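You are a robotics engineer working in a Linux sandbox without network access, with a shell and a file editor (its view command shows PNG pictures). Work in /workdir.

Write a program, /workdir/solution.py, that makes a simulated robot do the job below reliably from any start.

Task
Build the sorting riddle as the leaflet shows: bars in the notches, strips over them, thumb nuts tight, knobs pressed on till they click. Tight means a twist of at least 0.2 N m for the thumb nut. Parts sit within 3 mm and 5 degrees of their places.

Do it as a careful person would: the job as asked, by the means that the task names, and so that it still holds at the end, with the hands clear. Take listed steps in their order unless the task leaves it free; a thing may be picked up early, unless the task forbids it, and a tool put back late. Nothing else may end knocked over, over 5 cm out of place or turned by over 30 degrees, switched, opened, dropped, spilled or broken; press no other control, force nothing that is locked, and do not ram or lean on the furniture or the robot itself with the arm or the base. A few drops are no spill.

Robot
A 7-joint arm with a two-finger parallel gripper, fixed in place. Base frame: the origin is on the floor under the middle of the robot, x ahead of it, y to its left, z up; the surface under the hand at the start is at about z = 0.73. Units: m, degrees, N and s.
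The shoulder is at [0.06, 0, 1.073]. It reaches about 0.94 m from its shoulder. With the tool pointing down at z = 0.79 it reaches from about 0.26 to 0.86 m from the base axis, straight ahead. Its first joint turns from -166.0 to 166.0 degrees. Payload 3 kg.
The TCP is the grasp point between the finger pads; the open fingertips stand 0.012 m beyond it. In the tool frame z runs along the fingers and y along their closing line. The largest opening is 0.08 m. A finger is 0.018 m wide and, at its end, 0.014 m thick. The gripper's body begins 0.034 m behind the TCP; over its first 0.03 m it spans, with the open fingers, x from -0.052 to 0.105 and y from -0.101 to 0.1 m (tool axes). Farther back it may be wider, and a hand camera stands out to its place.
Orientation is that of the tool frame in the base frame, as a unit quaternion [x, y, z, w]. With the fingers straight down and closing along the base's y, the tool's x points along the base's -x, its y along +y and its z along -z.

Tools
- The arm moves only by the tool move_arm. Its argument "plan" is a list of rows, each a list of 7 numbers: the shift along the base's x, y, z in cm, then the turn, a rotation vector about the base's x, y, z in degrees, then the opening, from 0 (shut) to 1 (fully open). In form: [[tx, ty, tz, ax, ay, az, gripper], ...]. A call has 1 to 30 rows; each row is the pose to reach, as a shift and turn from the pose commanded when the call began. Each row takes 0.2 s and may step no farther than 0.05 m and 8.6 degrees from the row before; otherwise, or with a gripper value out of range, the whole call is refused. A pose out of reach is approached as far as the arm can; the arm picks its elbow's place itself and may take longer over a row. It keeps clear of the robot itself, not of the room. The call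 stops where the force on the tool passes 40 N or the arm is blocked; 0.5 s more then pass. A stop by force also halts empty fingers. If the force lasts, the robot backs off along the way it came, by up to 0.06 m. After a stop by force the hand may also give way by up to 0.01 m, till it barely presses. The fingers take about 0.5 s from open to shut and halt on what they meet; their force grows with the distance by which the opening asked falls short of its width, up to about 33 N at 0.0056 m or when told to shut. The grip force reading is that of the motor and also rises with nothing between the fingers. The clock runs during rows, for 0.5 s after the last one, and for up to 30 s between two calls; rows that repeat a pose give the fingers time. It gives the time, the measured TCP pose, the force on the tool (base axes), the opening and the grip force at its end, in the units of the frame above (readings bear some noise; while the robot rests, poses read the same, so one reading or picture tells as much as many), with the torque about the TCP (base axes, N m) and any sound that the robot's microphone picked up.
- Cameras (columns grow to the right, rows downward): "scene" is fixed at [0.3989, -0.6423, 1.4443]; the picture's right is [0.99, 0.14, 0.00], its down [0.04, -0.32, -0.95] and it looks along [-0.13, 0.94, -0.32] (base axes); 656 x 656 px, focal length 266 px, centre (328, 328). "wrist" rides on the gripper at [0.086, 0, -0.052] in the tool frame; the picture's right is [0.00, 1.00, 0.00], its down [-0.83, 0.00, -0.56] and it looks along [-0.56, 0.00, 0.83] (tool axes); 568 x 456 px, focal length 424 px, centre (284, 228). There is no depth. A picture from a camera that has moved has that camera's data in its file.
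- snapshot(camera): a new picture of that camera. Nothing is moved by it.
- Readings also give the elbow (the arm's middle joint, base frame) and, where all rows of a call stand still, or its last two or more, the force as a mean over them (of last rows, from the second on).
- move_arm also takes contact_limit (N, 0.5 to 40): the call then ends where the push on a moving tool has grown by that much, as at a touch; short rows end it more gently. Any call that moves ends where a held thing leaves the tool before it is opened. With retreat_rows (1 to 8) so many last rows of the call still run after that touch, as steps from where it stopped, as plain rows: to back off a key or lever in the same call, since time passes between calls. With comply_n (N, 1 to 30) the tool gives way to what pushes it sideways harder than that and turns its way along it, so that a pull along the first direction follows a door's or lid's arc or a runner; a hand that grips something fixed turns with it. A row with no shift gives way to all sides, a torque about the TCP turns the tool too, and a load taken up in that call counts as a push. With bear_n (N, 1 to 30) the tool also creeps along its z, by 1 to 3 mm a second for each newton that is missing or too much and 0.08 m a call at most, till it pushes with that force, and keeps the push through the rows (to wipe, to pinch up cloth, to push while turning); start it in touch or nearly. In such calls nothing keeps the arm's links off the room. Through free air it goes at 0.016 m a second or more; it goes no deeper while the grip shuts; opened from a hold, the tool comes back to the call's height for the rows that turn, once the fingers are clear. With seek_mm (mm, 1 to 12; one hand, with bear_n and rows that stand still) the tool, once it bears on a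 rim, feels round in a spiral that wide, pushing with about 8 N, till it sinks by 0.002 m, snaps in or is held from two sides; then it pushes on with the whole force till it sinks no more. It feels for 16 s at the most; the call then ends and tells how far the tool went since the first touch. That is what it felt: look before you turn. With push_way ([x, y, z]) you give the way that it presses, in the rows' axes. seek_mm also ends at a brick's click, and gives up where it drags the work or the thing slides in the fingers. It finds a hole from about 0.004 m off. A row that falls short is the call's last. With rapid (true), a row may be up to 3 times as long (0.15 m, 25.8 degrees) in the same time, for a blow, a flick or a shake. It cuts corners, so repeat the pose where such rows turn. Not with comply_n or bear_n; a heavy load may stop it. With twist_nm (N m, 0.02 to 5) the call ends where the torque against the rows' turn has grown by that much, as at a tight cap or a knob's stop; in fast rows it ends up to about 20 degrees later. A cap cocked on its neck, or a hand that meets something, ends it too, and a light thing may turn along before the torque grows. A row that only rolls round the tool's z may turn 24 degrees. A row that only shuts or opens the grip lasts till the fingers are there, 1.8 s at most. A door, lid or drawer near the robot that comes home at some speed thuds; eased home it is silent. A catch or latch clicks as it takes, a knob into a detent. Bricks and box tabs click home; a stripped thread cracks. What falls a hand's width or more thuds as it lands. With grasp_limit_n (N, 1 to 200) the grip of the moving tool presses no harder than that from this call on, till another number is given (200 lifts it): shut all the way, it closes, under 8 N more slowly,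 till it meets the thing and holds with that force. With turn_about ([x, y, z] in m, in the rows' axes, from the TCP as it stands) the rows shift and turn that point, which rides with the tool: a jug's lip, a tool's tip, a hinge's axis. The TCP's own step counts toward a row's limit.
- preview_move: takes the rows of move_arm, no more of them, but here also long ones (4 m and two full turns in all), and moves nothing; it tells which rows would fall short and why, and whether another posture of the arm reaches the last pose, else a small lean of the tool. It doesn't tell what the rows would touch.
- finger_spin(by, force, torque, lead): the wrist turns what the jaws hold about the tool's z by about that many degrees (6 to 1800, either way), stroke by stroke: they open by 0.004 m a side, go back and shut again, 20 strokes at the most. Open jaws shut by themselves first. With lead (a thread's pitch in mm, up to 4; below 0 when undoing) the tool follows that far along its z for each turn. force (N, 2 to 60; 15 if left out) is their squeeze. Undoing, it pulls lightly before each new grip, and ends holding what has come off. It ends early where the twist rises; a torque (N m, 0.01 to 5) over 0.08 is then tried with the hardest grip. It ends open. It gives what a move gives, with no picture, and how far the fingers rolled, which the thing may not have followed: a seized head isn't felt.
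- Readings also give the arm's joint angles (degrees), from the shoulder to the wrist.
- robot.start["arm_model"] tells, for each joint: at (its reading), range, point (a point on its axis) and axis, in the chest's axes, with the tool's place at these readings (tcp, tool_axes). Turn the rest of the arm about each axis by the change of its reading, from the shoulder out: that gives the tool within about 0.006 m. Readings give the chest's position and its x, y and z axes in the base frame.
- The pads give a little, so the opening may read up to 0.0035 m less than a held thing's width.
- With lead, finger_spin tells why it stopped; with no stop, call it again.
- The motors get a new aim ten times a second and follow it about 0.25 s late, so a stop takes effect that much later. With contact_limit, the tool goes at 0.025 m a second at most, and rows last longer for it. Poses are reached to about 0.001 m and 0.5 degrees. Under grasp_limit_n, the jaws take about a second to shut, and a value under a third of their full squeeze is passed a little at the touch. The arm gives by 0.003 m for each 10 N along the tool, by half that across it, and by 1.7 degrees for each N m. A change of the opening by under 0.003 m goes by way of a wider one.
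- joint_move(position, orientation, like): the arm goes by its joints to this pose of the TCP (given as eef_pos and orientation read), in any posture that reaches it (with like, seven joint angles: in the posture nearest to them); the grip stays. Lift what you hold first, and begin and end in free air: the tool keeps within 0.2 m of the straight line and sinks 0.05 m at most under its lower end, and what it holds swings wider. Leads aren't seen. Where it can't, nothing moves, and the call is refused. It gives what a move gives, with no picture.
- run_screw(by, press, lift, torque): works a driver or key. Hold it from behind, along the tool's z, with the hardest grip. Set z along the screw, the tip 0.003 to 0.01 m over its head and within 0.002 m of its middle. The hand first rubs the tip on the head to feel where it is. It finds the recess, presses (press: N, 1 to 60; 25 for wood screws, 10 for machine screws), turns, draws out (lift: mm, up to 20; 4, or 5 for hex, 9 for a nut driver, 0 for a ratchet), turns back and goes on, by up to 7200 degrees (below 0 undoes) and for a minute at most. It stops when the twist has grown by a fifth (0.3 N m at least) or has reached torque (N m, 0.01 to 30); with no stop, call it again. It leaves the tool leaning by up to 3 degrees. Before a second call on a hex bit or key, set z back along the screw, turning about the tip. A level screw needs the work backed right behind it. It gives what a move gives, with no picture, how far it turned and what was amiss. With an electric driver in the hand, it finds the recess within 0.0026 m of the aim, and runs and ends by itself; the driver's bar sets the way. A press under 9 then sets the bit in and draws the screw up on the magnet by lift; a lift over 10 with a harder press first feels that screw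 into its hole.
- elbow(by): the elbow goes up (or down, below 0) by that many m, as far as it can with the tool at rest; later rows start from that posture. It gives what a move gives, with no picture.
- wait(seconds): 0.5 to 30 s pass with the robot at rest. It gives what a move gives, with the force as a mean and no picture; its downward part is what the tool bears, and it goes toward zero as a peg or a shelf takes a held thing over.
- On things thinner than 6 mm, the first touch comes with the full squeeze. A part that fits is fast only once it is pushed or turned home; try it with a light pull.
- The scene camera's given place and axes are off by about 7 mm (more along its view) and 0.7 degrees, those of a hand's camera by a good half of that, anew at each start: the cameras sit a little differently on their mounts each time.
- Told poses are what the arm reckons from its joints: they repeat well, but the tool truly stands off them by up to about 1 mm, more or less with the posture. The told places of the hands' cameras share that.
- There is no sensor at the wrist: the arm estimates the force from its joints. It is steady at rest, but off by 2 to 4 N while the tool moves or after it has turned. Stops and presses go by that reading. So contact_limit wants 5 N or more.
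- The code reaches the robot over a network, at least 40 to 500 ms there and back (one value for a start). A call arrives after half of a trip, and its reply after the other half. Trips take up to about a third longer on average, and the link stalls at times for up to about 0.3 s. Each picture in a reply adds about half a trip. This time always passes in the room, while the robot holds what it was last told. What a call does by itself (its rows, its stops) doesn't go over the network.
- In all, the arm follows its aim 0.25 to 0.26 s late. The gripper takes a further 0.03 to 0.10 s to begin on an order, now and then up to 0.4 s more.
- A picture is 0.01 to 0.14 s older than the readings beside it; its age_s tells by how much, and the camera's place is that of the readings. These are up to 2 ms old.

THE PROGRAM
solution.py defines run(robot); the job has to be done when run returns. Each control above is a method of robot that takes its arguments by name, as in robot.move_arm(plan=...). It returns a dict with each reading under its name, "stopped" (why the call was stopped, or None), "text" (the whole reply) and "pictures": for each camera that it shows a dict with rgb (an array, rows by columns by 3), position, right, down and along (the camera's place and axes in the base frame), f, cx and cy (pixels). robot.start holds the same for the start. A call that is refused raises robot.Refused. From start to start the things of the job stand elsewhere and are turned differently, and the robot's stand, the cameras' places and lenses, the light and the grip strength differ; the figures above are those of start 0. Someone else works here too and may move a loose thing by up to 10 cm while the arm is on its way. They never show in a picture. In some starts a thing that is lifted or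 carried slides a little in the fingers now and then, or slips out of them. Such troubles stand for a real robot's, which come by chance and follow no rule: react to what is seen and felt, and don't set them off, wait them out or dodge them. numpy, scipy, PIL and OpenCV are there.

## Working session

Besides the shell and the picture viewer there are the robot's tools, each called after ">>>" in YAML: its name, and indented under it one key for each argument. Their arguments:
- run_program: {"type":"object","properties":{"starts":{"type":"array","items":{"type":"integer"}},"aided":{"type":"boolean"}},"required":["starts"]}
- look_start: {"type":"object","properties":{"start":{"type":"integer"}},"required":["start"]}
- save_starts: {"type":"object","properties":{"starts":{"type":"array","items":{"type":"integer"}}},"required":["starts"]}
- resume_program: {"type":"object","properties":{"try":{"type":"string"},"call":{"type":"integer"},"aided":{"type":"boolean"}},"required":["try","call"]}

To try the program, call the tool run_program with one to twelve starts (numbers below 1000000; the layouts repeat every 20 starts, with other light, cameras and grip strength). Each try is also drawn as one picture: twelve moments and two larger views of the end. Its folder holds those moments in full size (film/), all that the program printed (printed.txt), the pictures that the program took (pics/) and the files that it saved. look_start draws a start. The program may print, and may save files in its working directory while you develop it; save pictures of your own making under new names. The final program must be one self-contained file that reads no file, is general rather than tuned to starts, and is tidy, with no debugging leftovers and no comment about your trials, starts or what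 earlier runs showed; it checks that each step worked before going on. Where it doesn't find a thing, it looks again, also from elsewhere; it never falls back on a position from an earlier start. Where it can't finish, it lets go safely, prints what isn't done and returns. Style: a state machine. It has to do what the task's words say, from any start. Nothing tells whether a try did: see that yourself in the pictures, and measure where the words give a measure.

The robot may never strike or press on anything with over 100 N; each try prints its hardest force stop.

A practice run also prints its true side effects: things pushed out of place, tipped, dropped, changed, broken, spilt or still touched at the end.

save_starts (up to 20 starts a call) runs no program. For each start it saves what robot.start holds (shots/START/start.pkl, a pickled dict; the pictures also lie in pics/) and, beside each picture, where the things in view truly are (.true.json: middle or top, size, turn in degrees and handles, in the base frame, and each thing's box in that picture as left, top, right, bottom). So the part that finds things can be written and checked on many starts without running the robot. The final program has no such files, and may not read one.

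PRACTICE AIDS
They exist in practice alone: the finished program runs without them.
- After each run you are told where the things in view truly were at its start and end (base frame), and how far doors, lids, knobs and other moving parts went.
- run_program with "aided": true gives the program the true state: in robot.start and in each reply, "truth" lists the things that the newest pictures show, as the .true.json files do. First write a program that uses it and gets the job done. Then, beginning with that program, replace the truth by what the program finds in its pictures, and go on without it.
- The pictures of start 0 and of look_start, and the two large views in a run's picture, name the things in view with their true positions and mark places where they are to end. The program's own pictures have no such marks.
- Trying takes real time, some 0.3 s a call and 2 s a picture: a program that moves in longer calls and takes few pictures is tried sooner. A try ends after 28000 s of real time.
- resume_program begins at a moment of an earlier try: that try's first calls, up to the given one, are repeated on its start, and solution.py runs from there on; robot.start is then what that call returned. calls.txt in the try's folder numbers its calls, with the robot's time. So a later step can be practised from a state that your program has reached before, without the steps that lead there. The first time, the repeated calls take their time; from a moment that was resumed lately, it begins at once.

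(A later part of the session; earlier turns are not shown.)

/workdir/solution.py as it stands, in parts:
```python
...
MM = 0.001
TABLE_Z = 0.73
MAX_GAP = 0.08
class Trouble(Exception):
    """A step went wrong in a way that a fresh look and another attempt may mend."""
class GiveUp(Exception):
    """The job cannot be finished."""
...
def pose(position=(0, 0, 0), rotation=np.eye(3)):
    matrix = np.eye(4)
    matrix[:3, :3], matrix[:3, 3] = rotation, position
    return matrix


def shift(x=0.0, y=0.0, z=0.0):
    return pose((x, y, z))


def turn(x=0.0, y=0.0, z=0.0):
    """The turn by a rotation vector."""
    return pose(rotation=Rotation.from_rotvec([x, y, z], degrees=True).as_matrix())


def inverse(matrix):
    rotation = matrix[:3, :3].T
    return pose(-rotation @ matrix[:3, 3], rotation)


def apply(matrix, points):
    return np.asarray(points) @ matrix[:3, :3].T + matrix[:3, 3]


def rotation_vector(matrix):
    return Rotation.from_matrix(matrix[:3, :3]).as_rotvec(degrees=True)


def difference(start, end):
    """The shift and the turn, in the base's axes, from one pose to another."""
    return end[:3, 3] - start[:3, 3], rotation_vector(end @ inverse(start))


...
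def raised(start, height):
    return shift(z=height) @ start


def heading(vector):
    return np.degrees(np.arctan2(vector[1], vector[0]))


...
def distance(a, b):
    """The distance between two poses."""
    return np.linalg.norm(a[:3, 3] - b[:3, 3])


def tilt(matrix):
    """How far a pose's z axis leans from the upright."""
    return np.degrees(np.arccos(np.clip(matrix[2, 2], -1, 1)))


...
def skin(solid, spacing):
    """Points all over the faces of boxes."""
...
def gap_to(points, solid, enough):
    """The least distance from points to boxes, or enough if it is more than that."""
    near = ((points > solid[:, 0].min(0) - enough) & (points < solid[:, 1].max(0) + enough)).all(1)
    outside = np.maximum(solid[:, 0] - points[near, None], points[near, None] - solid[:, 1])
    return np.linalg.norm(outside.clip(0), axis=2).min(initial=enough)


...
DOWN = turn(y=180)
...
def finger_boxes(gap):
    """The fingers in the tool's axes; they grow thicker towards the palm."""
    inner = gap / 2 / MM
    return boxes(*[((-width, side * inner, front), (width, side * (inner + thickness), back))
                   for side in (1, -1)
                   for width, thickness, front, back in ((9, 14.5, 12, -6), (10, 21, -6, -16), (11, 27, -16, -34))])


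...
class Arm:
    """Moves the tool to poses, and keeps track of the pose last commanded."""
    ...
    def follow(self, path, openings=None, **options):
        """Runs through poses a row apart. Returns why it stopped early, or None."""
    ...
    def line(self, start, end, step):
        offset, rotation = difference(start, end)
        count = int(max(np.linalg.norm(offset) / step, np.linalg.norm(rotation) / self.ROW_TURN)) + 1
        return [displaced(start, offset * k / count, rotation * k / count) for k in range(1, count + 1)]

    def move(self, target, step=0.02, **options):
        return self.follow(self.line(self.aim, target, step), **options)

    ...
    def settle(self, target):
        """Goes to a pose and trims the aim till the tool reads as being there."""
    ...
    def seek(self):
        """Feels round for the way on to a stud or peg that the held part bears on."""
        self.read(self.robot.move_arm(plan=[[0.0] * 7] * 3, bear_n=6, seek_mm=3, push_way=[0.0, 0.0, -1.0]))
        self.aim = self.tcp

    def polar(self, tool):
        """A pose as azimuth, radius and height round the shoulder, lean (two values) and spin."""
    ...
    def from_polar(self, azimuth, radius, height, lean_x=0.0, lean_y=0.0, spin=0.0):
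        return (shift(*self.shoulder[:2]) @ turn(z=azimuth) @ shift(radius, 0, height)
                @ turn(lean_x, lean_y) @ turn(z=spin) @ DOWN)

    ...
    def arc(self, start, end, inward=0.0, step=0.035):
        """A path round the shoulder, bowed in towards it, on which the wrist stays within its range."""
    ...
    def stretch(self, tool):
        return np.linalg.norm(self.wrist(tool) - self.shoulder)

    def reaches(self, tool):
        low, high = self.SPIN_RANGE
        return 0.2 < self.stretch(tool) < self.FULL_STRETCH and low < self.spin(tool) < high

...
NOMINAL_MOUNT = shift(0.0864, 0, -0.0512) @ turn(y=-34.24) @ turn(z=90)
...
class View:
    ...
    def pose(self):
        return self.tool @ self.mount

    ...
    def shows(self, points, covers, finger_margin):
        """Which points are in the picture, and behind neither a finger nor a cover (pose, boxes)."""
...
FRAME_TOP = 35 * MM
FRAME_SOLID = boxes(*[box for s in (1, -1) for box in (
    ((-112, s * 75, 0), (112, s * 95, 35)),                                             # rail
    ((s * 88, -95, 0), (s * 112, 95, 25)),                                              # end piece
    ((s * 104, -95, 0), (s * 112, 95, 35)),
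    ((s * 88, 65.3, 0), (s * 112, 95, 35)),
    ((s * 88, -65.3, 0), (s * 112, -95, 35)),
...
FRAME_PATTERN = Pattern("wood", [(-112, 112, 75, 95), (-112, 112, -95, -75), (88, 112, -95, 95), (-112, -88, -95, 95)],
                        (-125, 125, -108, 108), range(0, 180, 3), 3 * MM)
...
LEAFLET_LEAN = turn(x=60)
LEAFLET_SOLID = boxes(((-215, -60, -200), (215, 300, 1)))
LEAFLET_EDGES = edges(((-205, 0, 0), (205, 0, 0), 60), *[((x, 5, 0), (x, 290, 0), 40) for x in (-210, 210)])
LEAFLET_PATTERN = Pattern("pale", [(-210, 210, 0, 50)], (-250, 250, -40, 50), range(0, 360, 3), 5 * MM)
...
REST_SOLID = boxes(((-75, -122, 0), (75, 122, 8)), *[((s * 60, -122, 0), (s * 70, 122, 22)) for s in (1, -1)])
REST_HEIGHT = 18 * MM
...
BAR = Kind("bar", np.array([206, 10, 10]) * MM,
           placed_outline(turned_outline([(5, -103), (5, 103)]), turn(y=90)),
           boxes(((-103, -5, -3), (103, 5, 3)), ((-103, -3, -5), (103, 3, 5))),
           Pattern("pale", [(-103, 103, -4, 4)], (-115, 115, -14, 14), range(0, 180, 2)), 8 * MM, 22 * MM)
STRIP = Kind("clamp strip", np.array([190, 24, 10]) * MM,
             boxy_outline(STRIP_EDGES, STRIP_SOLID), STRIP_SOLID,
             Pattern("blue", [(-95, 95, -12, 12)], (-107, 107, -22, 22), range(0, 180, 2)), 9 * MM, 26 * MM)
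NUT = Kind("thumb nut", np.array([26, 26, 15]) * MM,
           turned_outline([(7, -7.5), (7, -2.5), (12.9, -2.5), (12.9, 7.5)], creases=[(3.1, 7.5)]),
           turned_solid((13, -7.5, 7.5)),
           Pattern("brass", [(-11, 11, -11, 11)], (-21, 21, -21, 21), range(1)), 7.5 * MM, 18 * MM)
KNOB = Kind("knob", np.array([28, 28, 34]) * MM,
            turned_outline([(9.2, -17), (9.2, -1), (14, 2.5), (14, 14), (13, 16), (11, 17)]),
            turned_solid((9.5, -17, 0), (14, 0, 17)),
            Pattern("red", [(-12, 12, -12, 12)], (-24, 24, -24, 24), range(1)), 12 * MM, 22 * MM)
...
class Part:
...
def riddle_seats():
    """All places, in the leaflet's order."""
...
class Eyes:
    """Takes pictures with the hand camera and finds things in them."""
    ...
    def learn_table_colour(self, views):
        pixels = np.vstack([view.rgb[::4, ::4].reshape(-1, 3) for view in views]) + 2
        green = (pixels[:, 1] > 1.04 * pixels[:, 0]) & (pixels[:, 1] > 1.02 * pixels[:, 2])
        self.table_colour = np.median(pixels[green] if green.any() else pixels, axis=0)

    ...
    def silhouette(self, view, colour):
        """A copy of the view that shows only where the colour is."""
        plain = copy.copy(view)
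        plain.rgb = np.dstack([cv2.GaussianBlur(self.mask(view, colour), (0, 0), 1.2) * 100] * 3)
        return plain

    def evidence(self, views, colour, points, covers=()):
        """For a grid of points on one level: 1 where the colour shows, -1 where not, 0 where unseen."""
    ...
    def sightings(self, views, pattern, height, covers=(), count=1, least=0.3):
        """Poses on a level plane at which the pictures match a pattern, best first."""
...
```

```bash
cd /workdir; cat > src/70_bench.py <<'EOF'
# ---------------------------------------------------------------- planning

class Bench:
    """What is known of the things on the table."""

    def __init__(self):
        self.frame = self.leaflet = self.rest = None
        self.parts = []

    @property
    def level(self):
        return TABLE_Z if self.frame is None else self.frame[2, 3]

    def loose(self, kind):
        return [part for part in self.parts if part.kind is kind and part.seat is None]

    def fixtures(self):
        things = ((self.frame, FRAME_SOLID), (self.leaflet, LEAFLET_SOLID), (self.rest, REST_SOLID))
        return [thing for thing in things if thing[0] is not None]

    def solids(self, but=None):
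        return self.fixtures() + [(part.pose, part.kind.solid) for part in self.parts if part is not but]

    def clearance(self, points, but=None, enough=0.02):
        """How near points come to any thing but one part."""
        return min([enough] + [gap_to(apply(inverse(where), points), solid, enough)
                               for where, solid in self.solids(but)])


class Grip(NamedTuple):
    """A way to take a part: the part's pose is first turned round in itself, then the tool goes to hold."""
    part: Part
    around: np.ndarray
    hold: np.ndarray
    jaws: float

    @property
    def tool(self):
        return self.part.pose @ self.around @ self.hold


def ways_to_hold(kind):
    """Cost, turn of the part in itself and the tool's pose on it, cheapest first."""
    ways = []
    if kind.long:
        # Off the middle, so that the camera sees the part's near end.
        for flip, offset, roll, pitch in itertools.product(
                (0, 180), (66, 57, 48, 39, 30, 18), (0, 7, -7, 13, -13, 19, -19), (0, 10, -10)):
            ways.append(((66 - offset) / 7 + abs(roll) / 3 + abs(pitch), turn(z=flip) @ turn(x=roll),
                         shift(offset * MM - kind.size[0] / 2) @ turn(y=pitch) @ DOWN @ shift(z=-kind.depth)))
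    else:
        for spin, lean in itertools.product(range(0, 360, 15), (0, 10, 20, 28, 34, 40, 45, -10, -20)):
            ways.append((12 * bool(lean) + abs(lean) / 5, turn(z=spin),
                         shift(z=kind.depth - 5 * MM) @ turn(y=lean) @ DOWN @ shift(z=-5 * MM)))
    return sorted(ways, key=lambda way: way[0])


class Planner:
    """Chooses grips, poses and paths that are in reach and keep clear of things."""

    BEST_SPIN = 120.0

    def __init__(self, arm, bench):
        self.arm, self.bench = arm, bench
        self.failed_poses = []

    def strain(self, tool, jaws, part):
        """The cost of having the tool at a pose; infinite if it is out of reach or touches something."""
        if not self.arm.reaches(tool):
            return np.inf
        body = self.arm.body(tool, jaws)
        clearance = self.bench.clearance(body, part)
        if clearance < 0.8 * MM or body[:, 2].min() < self.bench.level:
            return np.inf
        failures = sum(distance(tool, pose_) < 6 * MM and np.linalg.norm(difference(tool, pose_)[1]) < 25
                       for pose_ in self.failed_poses)
        return (max(self.arm.stretch(tool) - self.arm.EASY_STRETCH, 0) / (1.5 * MM)
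                + max(3.5 * MM - clearance, 0) / (0.2 * MM) + max(10 * MM - clearance, 0) / (4 * MM)
                + abs(self.arm.spin(tool) - self.BEST_SPIN) / 100 + 8 * failures)

    def grip(self, parts):
        """The best grip on any of some parts, or None."""
        best, least = None, np.inf
        for cost, around, hold in ways_to_hold(parts[0].kind):
            for part, (spare, extra) in itertools.product(parts, ((12 * MM, 0), (7 * MM, 2))):
                price = cost + extra + np.linalg.norm(part.pose[:3, 3] - self.arm.shoulder)
                if price >= least:
                    continue
                grip = Grip(part, around, hold, part.kind.size[1] + spare)
                tips = apply(grip.tool, skin(finger_boxes(grip.jaws), 1.0))[:, 2].min()
                lifted = raised(grip.tool, max(self.bench.level + 1.3 * MM - tips, 0))
                price += self.strain(lifted, grip.jaws, part)
                if price < least:
                    best, least = grip._replace(hold=inverse(part.pose @ around) @ lifted), price
        return best

    def turn_at_seat(self, seat, part, held):
        """The best of the turns in which a held part fits its seat, or None."""
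        def cost(around):
            tool = raised(self.bench.frame @ seat.place @ around @ inverse(held), 0.6 * seat.kind.hover)
            return self.strain(tool, part.kind.size[1] + 12 * MM, part)

        best = min((turn(z=angle) for angle in range(0, 360, 180 if seat.kind.long else 15)), key=cost)
        return best if np.isfinite(cost(best)) else None

    def free_places(self, part):
        """Poses with room all round for a part to be set down in, within easy reach, nearest first."""
        kind = part.kind
        grid = part.pose[:2, 3] + np.mgrid[-15:16, -15:16].reshape(2, -1).T * 0.025
        reach = np.linalg.norm(grid - self.arm.shoulder[:2], axis=1)
        grid = grid[(reach > 0.38) & (reach < 0.75)]
        footprint = skin(kind.solid, 0.02)
        for x, y in sorted(grid, key=lambda spot: np.linalg.norm(spot - part.pose[:2, 3])):
            yaw = heading(part.pose[:, 0]) + heading([x, y] - self.arm.shoulder[:2]) - self.arm.polar(part.pose)[0]
            place = shift(x, y, self.bench.level + kind.size[2] / 2) @ turn(z=yaw)
            if self.bench.clearance(apply(place, footprint), part, enough=0.04) > 0.03:
                yield place

    def route(self, target, part=None, held=None):
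        """The lowest clear path to a pose: up, round the shoulder and down. None if there is none."""
        start, jaws = self.arm.aim, max(self.arm.gap, self.arm.opening)
        load = np.empty((0, 3)) if held is None else apply(held, skin(part.kind.solid, 6 * MM))

        def clear(tool):
            points = np.vstack([self.arm.body(tool, jaws), apply(tool, load)])
            return (self.arm.stretch(tool) < self.arm.FULL_STRETCH and points[:, 2].min() > self.bench.level + 0.011
                    and self.bench.clearance(points, None if held is None else part) > 0.011)

        for rise, inward in itertools.product((0, 0.012, 0.025, 0.04, 0.06, 0.08, 0.11, 0.15, 0.2), (0, 0.06, 0.14)):
            height = max(start[2, 3], target[2, 3]) + rise
            up, over = raised(start, height - start[2, 3]), raised(target, height - target[2, 3])
            if all(clear(tool) for tool in [up, *self.arm.arc(up, over, inward, step=0.015)]):
                return (self.arm.line(start, up, 0.025) + self.arm.arc(up, over, inward)
                        + self.arm.line(over, target, 0.025))
        return None

    def viewpoint(self, point, spin, mount, away):
        """A pose of the tool from which the camera looks at a point, or None."""
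        for lean in (10, 0, 20, -12, 30):
            tool = turn(z=heading(point - self.arm.shoulder) + spin) @ turn(y=lean) @ DOWN
            tool = pose(point, (tool @ mount)[:3, :3]) @ shift(z=-away) @ inverse(mount)
            if self.arm.reaches(tool) and self.bench.clearance(self.arm.body(tool, MAX_GAP)) > 0.015:
                return tool
        return None

    def stroke_range(self, tool, jaws, part):
        """How far the tool may roll back and on from a pose, in whole rows of a stroke."""
        def room(step):
            rows, spin = 0, self.arm.spin(tool)
            while -85 < spin - step * (rows + 1) < 180 and self.bench.clearance(
                    self.arm.body(tool @ turn(z=step * (rows + 1)), jaws), part) > 6 * MM:
                rows += 1
            return rows

        return room(-STROKE_ROW), room(STROKE_ROW)


EOF
cat > src/80_job.py <<'EOF'
# ---------------------------------------------------------------- the job

STROKE_ROW = 22.5           # the roll of the wrist in one row of a stroke
THREAD_PITCH = 1 * MM
THREAD_LENGTH = 6.2 * MM    # from where a nut's thread takes to where it is seated


class Job:
    """A state machine: each state is a method that returns the next state."""

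    MOST_TROUBLES = 8       # for any one seat

    def __init__(self, robot):
        self.arm = Arm(robot)
        self.eyes = Eyes(self.arm)
        self.bench = Bench()
        self.planner = Planner(self.arm, self.bench)
        self.seats = riddle_seats()
        self.table_views = []
        self.seat = None        # the seat being worked on
        self.part = None        # the part being worked with
        self.held = None        # its pose in the tool's axes, while it is in the fingers
        self.around = None      # its turn in the seat
        self.troubles = {}
        self.unchecked = False

    def run(self):
        state = self.survey
        try:
            while state is not None:
                try:
                    state = state()
                except (Trouble, self.arm.robot.Refused) as trouble:
                    state = self.note(trouble)
            print("The riddle is built.")
        except GiveUp as reason:
            self.let_go()
            print(f"Gave up: {reason}. Not done: {', '.join(seat.name for seat in self.open_seats())}.")

    def note(self, trouble):
        print(f"{self.seat.name if self.seat else 'survey'}: {trouble}")
        self.troubles[self.seat] = self.troubles.get(self.seat, 0) + 1
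        if self.troubles[self.seat] > self.MOST_TROUBLES:
            raise GiveUp(trouble)
        return self.recover

    def open_seats(self):
        filled = [part.seat for part in self.bench.parts]
        return [seat for seat in self.seats if seat not in filled]

    # ---- states: getting to know the table

    def survey(self):
        self.table_views = self.sweep(again=bool(self.troubles))
        self.eyes.learn_table_colour(self.table_views)
        found = self.eyes.sightings(self.table_views, FRAME_PATTERN, TABLE_Z + FRAME_TOP, least=0.45)
        if not found:
            raise Trouble("the frame is not to be seen")
        self.bench.frame = raised(found[0], -FRAME_TOP)
        self.find_leaflet(self.table_views)
        return self.calibrate

    def calibrate(self):
        middle = apply(self.bench.frame, [0, 0, FRAME_TOP])
        views = self.look_round(middle, (-80, 10, 100, 180), 0.26)
        near = [view for view in self.table_views if view.shows(middle[None], (), 0.01)[0]]
        self.bench.frame, share = self.eyes.calibrate(views + near, self.bench.frame)
        if len(views) < 3 or share < 0.6:
            raise Trouble("the pictures of the frame do not agree")
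        self.table_views += views
        for view in self.table_views:
            view.mount = self.eyes.mount
        self.find_leaflet(self.table_views)
        return self.take_stock

    def take_stock(self):
        for kind in (BAR, STRIP, NUT, KNOB):
            count = sum(seat.kind is kind for seat in self.seats)
            height = self.bench.level + kind.size[2] / 2 + (REST_HEIGHT if kind is BAR else 0)
            self.bench.parts += [Part(kind, found) for found in self.spot(kind, self.table_views, height, count)]
        bars = [part.pose for part in self.bench.loose(BAR)]
        if bars:
            x, y, _ = np.mean([bar[:3, 3] for bar in bars], axis=0)
            self.bench.rest = shift(x, y, self.bench.level) @ turn(z=heading(bars[0][:, 0]))
        return self.choose

    # ---- states: fitting one part

    def choose(self):
        waiting = self.open_seats()
        if self.unchecked and (not waiting or waiting[0].kind is not self.seat.kind):
            return self.inspect
        if not waiting:
            return None
        self.seat, self.part = waiting[0], None
        return self.pick if self.bench.loose(self.seat.kind) else self.search

    def pick(self):
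        grip = self.planner.grip(self.bench.loose(self.seat.kind))
        if grip is None:
            raise Trouble("no grip is in reach and clear")
        self.part = part = grip.part
        planned = grip.tool
        self.arm.opening = grip.jaws
        self.travel(raised(planned, 0.03))
        part.pose, share = refine([self.eyes.look()], part.kind.outline, part.pose, self.lying_spread(part.kind),
                                  (16, 7, 3, 2), self.bench.solids(but=part))
        if share < 0.45:
            raise Trouble("the part is not where it was")
        if distance(grip.tool, planned) > 4 * MM:
            return self.pick
        self.arm.move(raised(grip.tool, 0.02))
        if self.arm.move(grip.tool, step=0.005, contact_limit=7) and distance(self.arm.tcp, grip.tool) > 2 * MM:
            self.planner.failed_poses.append(grip.tool)
            raise Trouble("the fingers met something on the way down")
        self.held = inverse(self.arm.tcp) @ part.pose @ grip.around
        self.held[1, 3] = 0
        self.arm.grip(0)
        self.check_hold()
        return self.carry if part.kind.long or tilt(DOWN @ self.held) < 5 else self.park

    def park(self):
        """Sets the part down in a free place, to be taken again with a plain grip."""
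        for place in self.planner.free_places(self.part):
            tool = place @ inverse(self.held)
            if self.is_bare_table(place) and np.isfinite(self.planner.strain(tool, self.release_gap(), self.part)):
                break
        else:
            raise GiveUp("there is no free place to set the part down")
        self.travel(raised(tool, 0.012))
        self.gauge_hold(self.eyes.look())
        tool = place @ inverse(self.held)
        self.arm.move(raised(tool, 0.008))
        self.arm.move(raised(tool, -0.004), step=0.002, contact_limit=5)
        self.release()
        self.part.pose = place
        return self.choose

    def carry(self):
        self.around = self.planner.turn_at_seat(self.seat, self.part, self.held)
        if self.around is None:
            return self.park
        self.travel(self.over_seat(self.seat.kind.hover))
        return self.line_up

    def line_up(self):
        """Measures the held part and the frame in one picture, and brings the one over the other."""
        for _ in range(3):
            view = self.eyes.look()
            self.gauge_hold(view)
            self.gauge_frame([view])
            offset, rotation = difference(self.arm.tcp, self.over_seat(self.seat.kind.hover))
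            if np.linalg.norm(offset) < 2.5 * MM and np.linalg.norm(rotation) < 1.2:
                break
            self.arm.move(raised(self.arm.aim, max(offset[2], 0) + 0.003))
            self.arm.move(self.over_seat(self.seat.kind.hover))
        self.arm.settle(self.over_seat(self.seat.kind.hover - 4 * MM))
        self.check_hold()
        return {BAR.name: self.lay_bar, STRIP.name: self.lay_strip,
                NUT.name: self.start_nut, KNOB.name: self.press_knob}[self.seat.kind.name]

    def lay_bar(self):
        """The fingers come to rest on the neighbours, and the bar drops into its notches from there."""
        if self.lower(2 * MM) > 13 * MM:
            raise Trouble("the bar met something above its notches")
        self.release()
        return self.check_seat

    def lay_strip(self):
        if self.lower(-2 * MM) > 2.5 * MM:
            raise Trouble("the strip did not go down over the studs")
        self.release()
        return self.check_seat

    def start_nut(self):
        self.thread_on(THREAD_LENGTH + 1.5 * MM)
        axis = pose((self.arm.tcp @ self.held)[:3, 3])
        start = self.arm.aim
        self.arm.follow([raised(axis @ turn(z=-angle) @ inverse(axis) @ start, -THREAD_PITCH * angle / 360)
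                         for angle in np.arange(7.5, 91, 7.5)])
        self.check_hold()
        self.part.pose, self.part.seat, self.held = axis, self.seat, None
        return self.tighten

    def tighten(self):
        """Runs the nut down stroke by stroke, till the hardest grip slips on it."""
        nut, jaws = self.part, self.release_gap()
        seated = (self.bench.frame @ nut.seat.place)[2, 3]
        to_go = 360 * min(nut.pose[2, 3] - seated, THREAD_LENGTH) / THREAD_PITCH
        middle = shift(*nut.pose[:2, 3], seated + NUT.depth) @ turn(z=heading(self.arm.aim[:, 0]) + 180) @ DOWN
        back, on = self.planner.stroke_range(raised(middle, THREAD_LENGTH), jaws, nut)
        rows = np.arange(-back, min(on, 10 - back) + 1) * STROKE_ROW
        if len(rows) < 5:
            raise GiveUp("there is no room to turn the nut")

        def at(angle, left):
            return raised(middle, 0.5 * MM + THREAD_PITCH * max(left, 0) / 360) @ turn(z=angle)

        def stroke(begin, angles):
            """Opens, rolls back to the first of the angles, shuts and turns through the others."""
            returns = np.linspace(begin, angles[0], int(np.ceil(abs(begin - angles[0]) / STROKE_ROW - 0.01)) + 1)
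            path = ([at(angle, to_go) for angle in (*returns, angles[0])]
                    + [at(angle, to_go - angle + angles[0]) for angle in angles])
            stopped = self.arm.follow(path, [jaws] * (len(returns) + 1) + [0] * len(angles))
            if stopped or not self.grips(NUT):
                raise Trouble(f"the nut could not be turned ({stopped or 'the fingers missed it'})")

        def slips(angles):
            """Pads that slip ride up on the nut's corners; a nut that still turns cannot part them."""
            gaps = [self.arm.gap]
            for angle in angles:
                self.arm.follow([at(angle, 0)])
                gaps.append(self.arm.gap)
            return (gaps - np.minimum.accumulate(gaps)).max() > 0.9 * MM

        self.arm.grip(jaws)
        self.arm.move(at(0, to_go))
        angle = 0
        while to_go > -1500:
            stroke(angle, rows)
            angle, to_go = rows[-1], to_go - (rows[-1] - rows[0])
            if to_go < 0:
                stroke(angle, [angle - 3 * STROKE_ROW])
                if slips(np.linspace(angle - 3 * STROKE_ROW, angle, 8)[1:]):
                    nut.pose = shift(*nut.pose[:2, 3], seated)
                    self.release()
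                    return self.check_seat
        raise Trouble("the nut does not come tight")

    def press_knob(self):
        self.arm.heard = ""
        self.thread_on(6 * MM)
        for force in (14, 26):
            if "snap" not in self.arm.heard and "click" not in self.arm.heard:
                self.arm.move(raised(self.arm.aim, -0.012), step=0.001, contact_limit=force)
        if "snap" not in self.arm.heard and "click" not in self.arm.heard:
            raise Trouble("the knob did not click")
        self.release()
        return self.check_seat

    def check_seat(self):
        self.part.seat, self.unchecked = self.seat, True
        if not self.sits_right(self.part, [self.eyes.look()]):
            return self.inspect
        return self.choose

    def inspect(self):
        """Measures all fitted parts from two sides."""
        views = self.look_round(apply(self.bench.frame, [0, 0, FRAME_TOP]), (90, 0), 0.27)
        self.gauge_frame(views)
        for part in self.bench.parts:
            if part.seat and not self.sits_right(part, views):
                self.seat, self.part, part.seat = part.seat, part, None
                raise Trouble("it does not sit in its place")
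        self.unchecked = False
        return self.choose

    # ---- states: when something went wrong

    def recover(self):
        if self.seat is None:
            self.bench.parts = []
            return self.survey
        if self.held is not None and self.grips(self.part.kind):
            self.arm.move(raised(self.arm.aim, 0.02))
            return self.carry if self.troubles[self.seat] % 3 else self.park
        if self.held is not None:
            self.part.pose = self.arm.tcp @ self.held
        self.release()
        return self.search

    def search(self):
        """Looks for the part round where it last was, then all over the table."""
        kind = self.seat.kind
        if self.part in self.bench.parts:
            self.bench.parts.remove(self.part)
        lookouts = [lambda: self.sweep(), lambda: self.sweep(again=True)]
        if self.part is not None:
            point = np.append(self.part.pose[:2, 3], self.bench.level)
            lookouts.insert(0, lambda: self.look_round(point, (90, 0), 0.33))
        for lookout in lookouts:
            views = lookout()
            for rise in (0, REST_HEIGHT, FRAME_TOP):
                for found in self.spot(kind, views, self.bench.level + kind.size[2] / 2 + rise, 9):
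                    if all(distance(found, part.pose) > 0.012 for part in self.bench.parts if part.kind is kind):
                        self.bench.parts.append(Part(kind, found))
                        return self.choose
        raise GiveUp(f"no {kind.name} is to be found")

    # ---- moving

    def travel(self, target):
        path = self.planner.route(target, self.part, self.held)
        if path is None:
            self.planner.failed_poses.append(target)
            raise Trouble("there is no clear path")
        stopped = self.arm.follow(path)
        if self.held is not None:
            self.check_hold()
        if stopped or distance(self.arm.tcp, target) > 4 * MM:
            self.planner.failed_poses.append(target)
            raise Trouble(f"the arm did not get there ({stopped or 'out of reach'})")

    def over_seat(self, height):
        return raised(self.bench.frame @ self.seat.place @ self.around @ inverse(self.held), height)

    def height_over_seat(self):
        return self.arm.tcp[2, 3] - self.over_seat(0)[2, 3]

    def lower(self, height):
        """Lowers the held part straight towards its seat till it touches. Returns how high it ends."""
        self.arm.move(raised(self.arm.aim, height - self.height_over_seat()), step=0.002, contact_limit=5)
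        self.check_hold()
        return self.height_over_seat()

    def thread_on(self, height):
        """Lowers the held part over its stud or peg, to below a height."""
        if self.lower(-1 * MM) > height:
            self.arm.seek()
            self.check_hold()
        if self.height_over_seat() > height:
            raise Trouble("the hole did not find its pin")

    def grips(self, kind):
        return -3.5 * MM < self.arm.gap - kind.size[1] < 3 * MM

    def check_hold(self):
        if not self.grips(self.part.kind):
            raise Trouble("the part is not in the fingers")

    def release_gap(self):
        return self.seat.kind.size[1] + 8 * MM

    def release(self):
        """Opens the fingers and lifts them off the part."""
        self.arm.grip(max(self.release_gap(), self.arm.gap))
        if self.held is not None and self.grips(self.part.kind):
            self.part.pose = self.arm.tcp @ self.held
        self.held = None
        self.arm.move(raised(self.arm.aim, 0.035))

    def let_go(self):
        """Sets down whatever is held, and lifts the hand clear."""
        try:
            if self.held is not None and self.grips(self.part.kind):
                self.park()
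        except (Trouble, GiveUp):
            self.arm.move(raised(self.arm.aim, -0.15), step=0.005, contact_limit=6)
        if self.seat is not None:
            self.release()

    # ---- looking

    def sweep(self, again=False):
        """Pictures of all the table in reach; the second time, from other places."""
        azimuths = np.arange(-55, 96, 25) + 12 * again
        if self.arm.polar(self.arm.aim)[0] > azimuths.mean():
            azimuths = azimuths[::-1]
        views = []
        for azimuth in azimuths:
            self.travel(self.arm.from_polar(azimuth, 0.56 if again else 0.53, 1.17, lean_y=12 if again else 21))
            views.append(self.eyes.look())
        return views

    def look_round(self, point, spins, away):
        """Pictures of a point from several sides."""
        if abs(self.arm.spin(self.arm.aim) - spins[0]) > abs(self.arm.spin(self.arm.aim) - spins[-1]):
            spins = spins[::-1]
        views = []
        for spin in spins:
            options = (self.planner.viewpoint(point, spin + aside, self.eyes.mount, away)
                       for aside in (0, -30, 30, -60, -120))
            tool = next((tool for tool in options if tool is not None), None)
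            if tool is not None:
                self.travel(tool)
                views.append(self.eyes.look())
        if not views:
            raise Trouble("there is no place to look from")
        return views

    def find_leaflet(self, views):
        for found in self.eyes.sightings(views, LEAFLET_PATTERN, self.bench.level, count=6, least=0.2):
            aside, ahead, _ = apply(inverse(found), self.bench.frame[:3, 3])
            if abs(aside) < 0.35 and -0.4 < ahead < -0.1:
                board = found @ LEAFLET_LEAN
                self.bench.leaflet, _ = refine(views, lambda eye: LEAFLET_EDGES, board, (15, 4, 7, 1, 1, 1.5),
                                               (14, 7, 3), [(self.bench.frame, FRAME_SOLID)])
                return
        raise Trouble("the leaflet is not to be seen")

    def lying_spread(self, kind):
        return (3, 3, 0.4, 0.2, 0.2, 2 * kind.long)

    def spot(self, kind, views, height, count):
        """The poses of parts of a kind that lie with their middles at a height."""
        covers = self.bench.fixtures()[:2]
        found = []
        for guess in self.eyes.sightings(views, kind.pattern, height, covers, count + 2, least=0.2):
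            fitted, share = refine(views, kind.outline, guess, self.lying_spread(kind), (6, 3, 2), covers)
            if share > 0.5 and all(distance(fitted, other) > 0.008 for other in found):
                found.append(fitted)
        return found[:count]

    def is_bare_table(self, place):
        y, x = np.mgrid[-30:31:10, -30:31:10] * MM
        x = x * (1 + self.part.kind.size[0] / 0.06 * self.part.kind.long)
        points = apply(place, np.dstack([x, y, np.full_like(x, -self.part.kind.size[2] / 2)]))
        return self.eyes.evidence(self.table_views, "table", points).min() > 0

    def gauge_hold(self, view):
        """Measures how the part sits in the fingers: as it did, or slid."""
        self.check_hold()
        kind, expected = self.part.kind, view.tool @ self.held
        turns = (0, 0.3, 0.5) if kind.long else (0.3, 0.3, 0)
        found, share = refine([view], kind.outline, expected, (1, 0.6, 0.3, *turns), (8, 4, 2))
        if share < 0.8:
            rough, _ = refine([self.eyes.silhouette(view, kind.pattern.colour)], kind.outline, expected,
                              (6, 0.6, 4, turns[0], 6, turns[2]), (45, 25, 12))
            slid, slid_share = refine([view], kind.outline, rough, (2, 0.6, 2, turns[0], 3, turns[2]), (8, 4, 2))
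            if slid_share > share + 0.1:
                found, share = slid, slid_share
        if share > 0.35:
            self.held = inverse(view.tool) @ found
        self.part.pose = view.tool @ self.held

    def gauge_frame(self, views):
        """Measures the frame anew: it has some play in its battens, and the arm's errors vary."""
        covers = [(part.pose, part.kind.solid) for part in self.bench.parts]
        frame, share = refine(views, frame_outline, self.bench.frame, (0.8, 0.8, 0.2, 0, 0, 0.2), (7, 3, 2), covers)
        if share > 0.4:
            self.bench.frame = frame

    def sits_right(self, part, views):
        place = self.bench.frame @ part.seat.place
        part.pose = place
        found, share = refine(views, part.kind.outline, place, (1.5, 1.5, 1.5, 1 - part.kind.long, 1, part.kind.long),
                              (8, 4, 2), self.bench.solids(but=part))
        ends = np.array([[-0.5, 0, 0], [0.5, 0, 0]]) * part.kind.size
        return share > 0.5 and np.linalg.norm(apply(found, ends) - apply(place, ends), axis=1).max() < 2.5 * MM


def run(robot):
    Job(robot).run()
EOF
cat > dev/patch.py <<'EOF'


# ======== dev instrumentation (not in the final file)
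import pickle, time, sys, traceback
np.set_printoptions(precision=2,suppress=True,linewidth=170)
LOG=[]; J=[None]; T0=time.time(); OUT=[]
def say(*a):
    j=J[0]; OUT.append('%5.0f '%(j.arm.reply['clock'] if j else 0)+' '.join(str(x) for x in a))
_print=print
def print(*a): _print(*a); say('!!',*a)
_look=Eyes.look
def look(self):
    v=_look(self); j=J[0]; b=j.bench
    LOG.append(dict(state=STATE[0],seat=j.seat and j.seat.name,jpg=cv2.imencode('.png',v.rgb.astype(np.uint8))[1],f=v.focal,tcp=v.tool,gap=v.gap,mount=v.mount,frame=b.frame,leaflet=b.leaflet,rest=b.rest,held=j.held,
        parts=[(p.kind.name,p.pose.copy(),p.seat and p.seat.name,p is j.part) for p in b.parts],table=self.table_colour,clock=self.arm.reply['clock'],joints=self.arm.reply['joint angles']))
    v.index=len(LOG)-1
    return v
Eyes.look=look
_refine=refine
def refine(views,outline,guess,spread,reaches,covers=()):
    P,sh=_refine(views,outline,guess,spread,reaches,covers); d=inverse(guess)@P
    name={id(k.outline):k.name for k in (BAR,STRIP,NUT,KNOB)}.get(id(outline),'frame' if outline is frame_outline else 'other')
    say('   fit',name,'v%d'%views[-1].index,'n%d'%len(views),d[:3,3]*1000,rotation_vector(d),'%.2f'%sh); return P,sh
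_read=Arm.read
def read(self,reply):
    _read(self,reply)
    h=[l for l in reply.get('text','').split('\n') if l.startswith('heard')]
    if J[0] and (reply.get('stopped') or h): say('   stop',(reply.get('stopped') or '')[:70],h,self.tcp[:3,3]*1000,'F',self.force,'gap',self.gap)
Arm.read=read
_lower=Job.lower
def lower(self,h):
    r=_lower(self,h); say('   lowered to %.1f'%(r*1000),'F',self.arm.force); return r
Job.lower=lower
STATE=['']
STOP_AT=None
def wrap(name):
    f=getattr(Job,name)
    def g(self,*a):
        STATE[0]=name; say(name,self.seat.name if self.seat else '','t%.0f'%(time.time()-T0))
        if name==STOP_AT: return None
        r=f(self,*a)
        if name=='pick' and self.held is not None: say('   held',self.held[:3,3]*1000,rotation_vector(DOWN@self.held),'gap',self.arm.gap,self.arm.reply['grip_force'],'polar',self.arm.polar(self.arm.tcp),'stretch %.3f'%self.arm.stretch(self.arm.tcp),self.arm.reply['joint angles'])
        if name=='calibrate': d=inverse(NOMINAL_MOUNT)@self.eyes.mount; say('   mount',d[:3,3]*1000,rotation_vector(d),'frame',self.bench.frame[:3,3]*1000,heading(self.bench.frame[:,0]))
        if name=='take_stock':
            for p in self.bench.parts: say('   part',p.kind.name,p.pose[:3,3]*1000)
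        return r
    setattr(Job,name,g)
for n in 'survey calibrate take_stock pick park carry line_up lay_bar lay_strip start_nut tighten press_knob check_seat inspect recover search'.split(): wrap(n)
def run(robot):
    j=Job(robot); J[0]=j
    try: j.run()
    except Exception: print(traceback.format_exc())
    finally:
        pickle.dump(LOG,open('log.pkl','wb')); open('trace.txt','w').write('\n'.join(OUT)+'\n'); _print('real %.0f s'%(time.time()-T0))
EOF
cat > dev/b.sh <<'EOF'
#!/bin/bash
# b.sh [clean | extra python line]
cd /workdir
if [ "$1" = clean ]; then cat src/*.py > solution.py; else (cat src/*.py dev/patch.py; echo "$1") > solution.py; fi
python3 -c "import solution"
EOF
dev/b.sh "STOP_AT='pick'"
```

```text
(no output)
```

>>> run_program:
  starts: [3,5,16]

```text
start 3: the program ran to its end; ended at 64 s after 34 calls; force stops 0; side effects: none; picture: runs/018_start3/film.png
truly, at the start (base frame, m): aluminium bar middle [0.208, 0.482, 0.753], turned 0.0 degrees; aluminium bar middle [0.216, 0.515, 0.753], turned 0.0 degrees; aluminium bar middle [0.225, 0.548, 0.753], turned 0.0 degrees; aluminium bar middle [0.234, 0.58, 0.753], turned 0.0 degrees; aluminium bar middle [0.242, 0.613, 0.753], turned 0.0 degrees; aluminium bar middle [0.251, 0.646, 0.753], turned 0.0 degrees; aluminium bar middle [0.26, 0.679, 0.753], turned 0.0 degrees; clamp strip middle [0.588, 0.324, 0.735], turned 43.0 degrees; clamp strip middle [0.712, 0.202, 0.735], turned -49.0 degrees; thumb nut middle [0.707, 0.297, 0.737], turned 61.0 degrees; thumb nut middle [0.732, 0.432, 0.737], turned -147.0 degrees; thumb nut middle [0.68, 0.445, 0.737], turned 151.0 degrees; thumb nut middle [0.498, 0.099, 0.737], turned -147.0 degrees; red knob middle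 [0.646, 0.509, 0.747], turned 75.0 degrees; red knob middle [0.46, 0.184, 0.747], turned 66.0 degrees; bar rest middle [0.234, 0.58, 0.741], turned -15.0 degrees
truly, at the end (base frame, m): aluminium bar middle [0.208, 0.482, 0.753], turned 0.0 degrees; aluminium bar middle [0.216, 0.515, 0.753], turned 0.0 degrees; aluminium bar middle [0.225, 0.548, 0.753], turned 0.0 degrees; aluminium bar middle [0.234, 0.58, 0.753], turned 0.0 degrees; aluminium bar middle [0.242, 0.613, 0.753], turned 0.0 degrees; aluminium bar middle [0.251, 0.646, 0.753], turned 0.0 degrees; aluminium bar middle [0.26, 0.679, 0.753], turned 0.0 degrees; clamp strip middle [0.588, 0.324, 0.735], turned 43.0 degrees; clamp strip middle [0.712, 0.202, 0.735], turned -49.0 degrees; thumb nut middle [0.707, 0.297, 0.737], turned 61.0 degrees; thumb nut middle [0.68, 0.445, 0.737], turned 151.0 degrees; thumb nut middle [0.498, 0.099, 0.737], turned -147.0 degrees; red knob middle [0.646, 0.509, 0.747], turned 75.0 degrees; red knob middle [0.46, 0.184, 0.747], turned 66.0 degrees; riddle frame middle [0.486, 0.458, 0.757], turned -45.0 degrees; leaflet middle [0.708, 0.665, 0.863], turned -40.0 degrees
The riddle is built.
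real 58 s

start 5: the program ran to its end; ended at 56 s after 35 calls; force stops 0; side effects: none; picture: runs/018_start5/film.png
truly, at the start (base frame, m): aluminium bar middle [0.136, 0.688, 0.753], turned 0.0 degrees; aluminium bar middle [0.163, 0.709, 0.753], turned 0.0 degrees; aluminium bar middle [0.189, 0.73, 0.753], turned 0.0 degrees; aluminium bar middle [0.216, 0.751, 0.753], turned 0.0 degrees; aluminium bar middle [0.242, 0.773, 0.753], turned 0.0 degrees; aluminium bar middle [0.269, 0.794, 0.753], turned 0.0 degrees; aluminium bar middle [0.296, 0.815, 0.753], turned 0.0 degrees; clamp strip middle [0.178, 0.462, 0.735], turned 106.0 degrees; clamp strip middle [0.532, 0.183, 0.735], turned 137.0 degrees; thumb nut middle [0.352, 0.314, 0.737], turned -55.0 degrees; thumb nut middle [0.794, 0.339, 0.737], turned 131.0 degrees; thumb nut middle [0.577, 0.565, 0.737], turned -19.0 degrees; thumb nut middle [0.65, 0.49, 0.737], turned -127.0 degrees; red knob middle [0.609, 0.45, 0.747], turned 111.0 degrees; red knob middle [0.328, 0.434, 0.747], turned -102.0 degrees; riddle frame middle [0.38, 0.564, 0.757], turned -45.0 degrees
truly, at the end (base frame, m): aluminium bar middle [0.136, 0.688, 0.753], turned 0.0 degrees; aluminium bar middle [0.163, 0.709, 0.753], turned 0.0 degrees; aluminium bar middle [0.189, 0.73, 0.753], turned 0.0 degrees; aluminium bar middle [0.216, 0.751, 0.753], turned 0.0 degrees; aluminium bar middle [0.242, 0.773, 0.753], turned 0.0 degrees; aluminium bar middle [0.269, 0.794, 0.753], turned 0.0 degrees; aluminium bar middle [0.296, 0.815, 0.753], turned 0.0 degrees; clamp strip middle [0.178, 0.462, 0.735], turned 106.0 degrees; clamp strip middle [0.532, 0.183, 0.735], turned 137.0 degrees;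 thumb nut middle [0.352, 0.314, 0.737], turned -55.0 degrees; thumb nut middle [0.794, 0.339, 0.737], turned 131.0 degrees; thumb nut middle [0.577, 0.565, 0.737], turned -19.0 degrees; red knob middle [0.609, 0.45, 0.747], turned 111.0 degrees; red knob middle [0.328, 0.434, 0.747], turned -102.0 degrees; riddle frame middle [0.38, 0.564, 0.757], turned -45.0 degrees; leaflet middle [0.647, 0.723, 0.863], turned -51.0 degrees
The riddle is built.
real 53 s

start 16: the program ran to its end; ended at 58 s after 35 calls; force stops 0; side effects: none; picture: runs/018_start16/film.png
truly, at the start (base frame, m): aluminium bar middle [0.087, 0.586, 0.753], turned 0.0 degrees; aluminium bar middle [0.095, 0.619, 0.753], turned 0.0 degrees; aluminium bar middle [0.102, 0.652, 0.753], turned 0.0 degrees; aluminium bar middle [0.109, 0.685, 0.753], turned 0.0 degrees; aluminium bar middle [0.116, 0.718, 0.753], turned 0.0 degrees; aluminium bar middle [0.124, 0.752, 0.753], turned 0.0 degrees; aluminium bar middle [0.131, 0.785, 0.753], turned 0.0 degrees; clamp strip middle [0.247, 0.407, 0.735], turned 164.0 degrees; clamp strip middle [0.402, 0.336, 0.735], turned -148.0 degrees; thumb nut middle [0.626, 0.427, 0.737], turned -143.0 degrees; thumb nut middle [0.728, 0.247, 0.737], turned -90.0 degrees; thumb nut middle [0.565, 0.291, 0.737], turned -47.0 degrees; thumb nut middle [0.744, 0.463, 0.737], turned -91.0 degrees; red knob middle [0.613, 0.269, 0.747], turned -4.0 degrees; red knob middle [0.488, 0.326, 0.747], turned 21.0 degrees; bar rest middle [0.109, 0.685, 0.741], turned -12.0 degrees
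truly, at the end (base frame, m): aluminium bar middle [0.087, 0.586, 0.753], turned 0.0 degrees; aluminium bar middle [0.095, 0.619, 0.753], turned 0.0 degrees; aluminium bar middle [0.102, 0.652, 0.753], turned 0.0 degrees; aluminium bar middle [0.109, 0.685, 0.753], turned 0.0 degrees; aluminium bar middle [0.116, 0.718, 0.753], turned 0.0 degrees; aluminium bar middle [0.124, 0.752, 0.753], turned 0.0 degrees; aluminium bar middle [0.131, 0.785, 0.753], turned 0.0 degrees; clamp strip middle [0.247, 0.407, 0.735], turned 164.0 degrees; clamp strip middle [0.402, 0.336, 0.735], turned -148.0 degrees; thumb nut middle [0.626, 0.427, 0.737], turned -143.0 degrees; thumb nut middle [0.728, 0.247, 0.737], turned -90.0 degrees; thumb nut middle [0.565, 0.291, 0.737], turned -47.0 degrees; thumb nut middle [0.744, 0.463, 0.737], turned -91.0 degrees; red knob middle [0.613, 0.269, 0.747], turned -4.0 degrees; red knob middle [0.488, 0.326, 0.747], turned 21.0 degrees; riddle frame middle [0.38, 0.564, 0.757], turned -45.0 degrees
The riddle is built.
real 54 s
```

```bash
cd /workdir; for s in 3 5 16; do echo == $s; cut -c1-130 runs/018_start$s/trace.txt | grep -v 'fit bar' ; done | head -120
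```

```text
== 3
    0 survey  t0
   32    fit other v6 n7 [ 3.44 -1.7  -3.94] [-0.3  -0.75  0.28] 0.74
   32 calibrate  t17
   63    fit other v10 n11 [-3.89  2.98  7.82] [-0.12 -0.52 -0.2 ] 0.95
   63    mount [-1.08  4.62 -9.52] [0.1  0.62 0.15] frame [487.02 457.62 729.91] 135.12456816337794
   63 take_stock  t35
   63    fit clamp strip v10 n11 [ 0.36 -0.01 -0.18] [-0.03  0.13 -0.61] 0.91
   63    fit clamp strip v10 n11 [-0.39  2.18 -0.28] [-0.1   0.01  0.84] 0.94
   63    fit clamp strip v10 n11 [ 4.44  2.57 -0.65] [-0.16 -0.1   0.68] 0.32
   63    fit clamp strip v10 n11 [2.17 0.05 0.43] [-0.03  0.07 -0.34] 0.43
   63    fit thumb nut v10 n11 [-1.33 -0.71  0.42] [-0.   -0.01  0.  ] 0.87
   63    fit thumb nut v10 n11 [-0.41 -1.58 -0.08] [-0.01 -0.06  0.  ] 0.90
   63    fit thumb nut v10 n11 [ 0.26 -1.21  0.06] [-0.   -0.06  0.  ] 0.94
   63    fit thumb nut v10 n11 [ 0.14 -2.93  0.35] [-0.   -0.01  0.  ] 0.81
   63    fit thumb nut v10 n11 [-1.73 -1.44  0.01] [-0.01  0.    0.  ] 0.00
   63    fit thumb nut v10 n11 [0. 0. 0.] [0. 0. 0.] 0.00
   63    fit knob v10 n11 [-1.15 -0.04 -0.08] [ 0.07 -0.    0.  ] 0.93
   63    fit knob v10 n11 [-3.04 -2.68  0.65] [-0.01 -0.09  0.  ] 0.96
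   63    fit knob v10 n11 [-0.77 -3.22  0.04] [ 0.01 -0.01  0.  ] 0.59
   63    fit knob v10 n11 [ 0.4  -2.31  0.08] [0.01 0.   0.  ] 0.00
   63    part bar [260.07 680.84 753.1 ]
   63    part bar [251.33 647.02 752.77]
   63    part bar [242.31 614.28 752.5 ]
   63    part bar [233.58 581.96 752.34]
   63    part bar [224.46 548.38 752.64]
   63    part bar [207.73 483.25 752.48]
   63    part bar [215.5  516.04 753.57]
   63    part clamp strip [588.8  323.34 734.73]
   63    part clamp strip [713.11 201.4  734.63]
   63    part thumb nut [707.39 297.28 737.83]
   63    part thumb nut [680.3  444.41 737.32]
   63    part thumb nut [732.98 432.79 737.47]
   63    part thumb nut [498.86  99.06 737.76]
   63    part knob [459.86 182.96 746.83]
   63    part knob [645.98 508.31 747.56]
   63 pick bar 1 t58
   63 !! The riddle is built.
== 5
    0 survey  t0
   27    fit other v6 n7 [-0.75  2.56  7.24] [-0.03 -0.12 -0.21] 1.00
   27 calibrate  t16
   56    fit other v10 n11 [-6.19  3.95  7.28] [ 0.02  0.12 -0.22] 1.00
   56    mount [-2.02 -2.13  4.64] [-0.05  0.2  -0.09] frame [380.17 564.63 730.72] 135.1548247819735
   56 take_stock  t31
   56    fit clamp strip v10 n11 [-0.67  1.05 -0.27] [-0.02 -0.02  0.79] 0.78
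   56    fit clamp strip v10 n11 [-2.96 -0.63 -0.33] [ 0.06  0.08 -0.11] 0.99
   56    fit clamp strip v10 n11 [ 3.02  1.7  -0.01] [-0.02 -0.02  0.86] 0.30
   56    fit clamp strip v10 n11 [-1.52  0.64 -0.16] [-0.03  0.04  0.66] 0.34
   56    fit thumb nut v10 n11 [-0.38 -1.79 -0.53] [-0.01 -0.01  0.  ] 0.90
   56    fit thumb nut v10 n11 [-3.25 -1.89 -0.19] [-0.   -0.02  0.  ] 0.95
   56    fit thumb nut v10 n11 [-1.38 -2.89 -0.3 ] [ 0.01 -0.01  0.  ] 0.88
   56    fit thumb nut v10 n11 [-0.5  -0.23 -0.5 ] [ 0.04 -0.11  0.  ] 0.91
   56    fit thumb nut v10 n11 [-1.24 -1.27  0.  ] [-0.01  0.01  0.  ] 0.45
   56    fit thumb nut v10 n11 [ 1.03 -1.22 -0.01] [0. 0. 0.] 0.00
   56    fit knob v10 n11 [-2.7  -4.15 -0.97] [-0.01 -0.04  0.  ] 0.98
   56    fit knob v10 n11 [ 0.67 -0.53 -0.78] [ 0.13 -0.09  0.  ] 0.99
   56    fit knob v10 n11 [-1.41 -0.75  0.19] [-0.03  0.04  0.  ] 0.84
   56    fit knob v10 n11 [-2.49 -2.47  0.22] [-0. -0.  0.] 0.42
   56    part bar [135.97 688.   753.42]
   56    part bar [161.38 711.02 753.36]
   56    part bar [268.86 796.13 753.15]
   56    part bar [187.81 731.64 753.81]
   56    part bar [240.5  776.87 753.63]
   56    part bar [214.99 751.93 753.79]
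   56    part bar [293.96 816.34 753.77]
   56    part clamp strip [532.9  183.48 735.45]
   56    part clamp strip [178.57 462.04 735.38]
   56    part thumb nut [352.93 313.87 737.69]
   56    part thumb nut [794.06 339.77 738.03]
   56    part thumb nut [649.93 490.77 737.91]
   56    part thumb nut [576.82 565.43 737.72]
   56    part knob [608.85 450.73 746.75]
   56    part knob [328.21 434.34 746.94]
   56 pick bar 1 t53
   56 !! The riddle is built.
== 16
    0 survey  t0
   28    fit other v6 n7 [-3.12  2.54  4.82] [ 0.1  -0.73 -0.91] 0.99
   28 calibrate  t15
   58    fit other v10 n11 [-7.9   3.58 10.71] [ 0.1  -0.91 -0.72] 1.00
   58    mount [ 2.8  -2.43 -0.16] [ 0.12 -0.12  0.08] frame [380.74 564.03 730.16] 134.9248948709469
   58 take_stock  t30
   58    fit clamp strip v10 n11 [ 0.65 -0.58 -0.69] [-0.08 -0.    0.38] 1.00
   58    fit clamp strip v10 n11 [ 0.42  0.7  -0.44] [0.   0.08 0.05] 0.99
   58    fit clamp strip v10 n11 [ 0.28 -1.33 -0.29] [-0.    0.04  1.88] 0.46
   58    fit clamp strip v10 n11 [ 1.44  1.04 -0.45] [ 0.01 -0.08  0.09] 0.45
   58    fit thumb nut v10 n11 [-0.24  0.15  0.  ] [ 0.02 -0.    0.  ] 0.87
   58    fit thumb nut v10 n11 [ 1.05 -0.51  0.02] [-0. -0.  0.] 0.72
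   58    fit thumb nut v10 n11 [ 0.23 -0.49 -0.01] [-0. -0.  0.] 0.88
   58    fit thumb nut v10 n11 [-0.26 -2.94 -0.24] [ 0.01 -0.    0.  ] 0.83
   58    fit thumb nut v10 n11 [0. 0. 0.] [0. 0. 0.] 0.00
   58    fit thumb nut v10 n11 [-2.28 -0.48  0.01] [-0.03  0.02  0.  ] 0.00
   58    fit knob v10 n11 [-1.36 -2.21  0.05] [ 0.02 -0.01  0.  ] 0.98
   58    fit knob v10 n11 [-1.53 -0.36 -0.41] [-0.04  0.02  0.  ] 0.99
   58    fit knob v10 n11 [0. 0. 0.] [0. 0. 0.] 0.00
   58    fit knob v10 n11 [-0.27 -2.33 -0.02] [-0.01 -0.01  0.  ] 0.64
   58    part bar [102.49 653.76 753.  ]
   58    part bar [124.49 753.56 753.12]
   58    part bar [117.46 719.95 753.26]
   58    part bar [110.39 687.85 753.42]
   58    part bar [ 87.95 587.2  753.08]
   58    part bar [132.19 787.83 753.58]
   58    part bar [ 95.36 620.41 753.16]
   58    part clamp strip [402.75 335.81 734.47]
   58    part clamp strip [247.3  407.4  734.72]
   58    part thumb nut [565.79 291.04 737.66]
   58    part thumb nut [627.08 426.38 737.68]
   58    part thumb nut [728.26 246.4  737.65]
   58    part thumb nut [745.78 461.95 737.42]
   58    part knob [612.81 267.83 747.21]
   58    part knob [488.64 325.68 746.75]
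   58 pick bar 1 t54
   58 !! The riddle is built.
```

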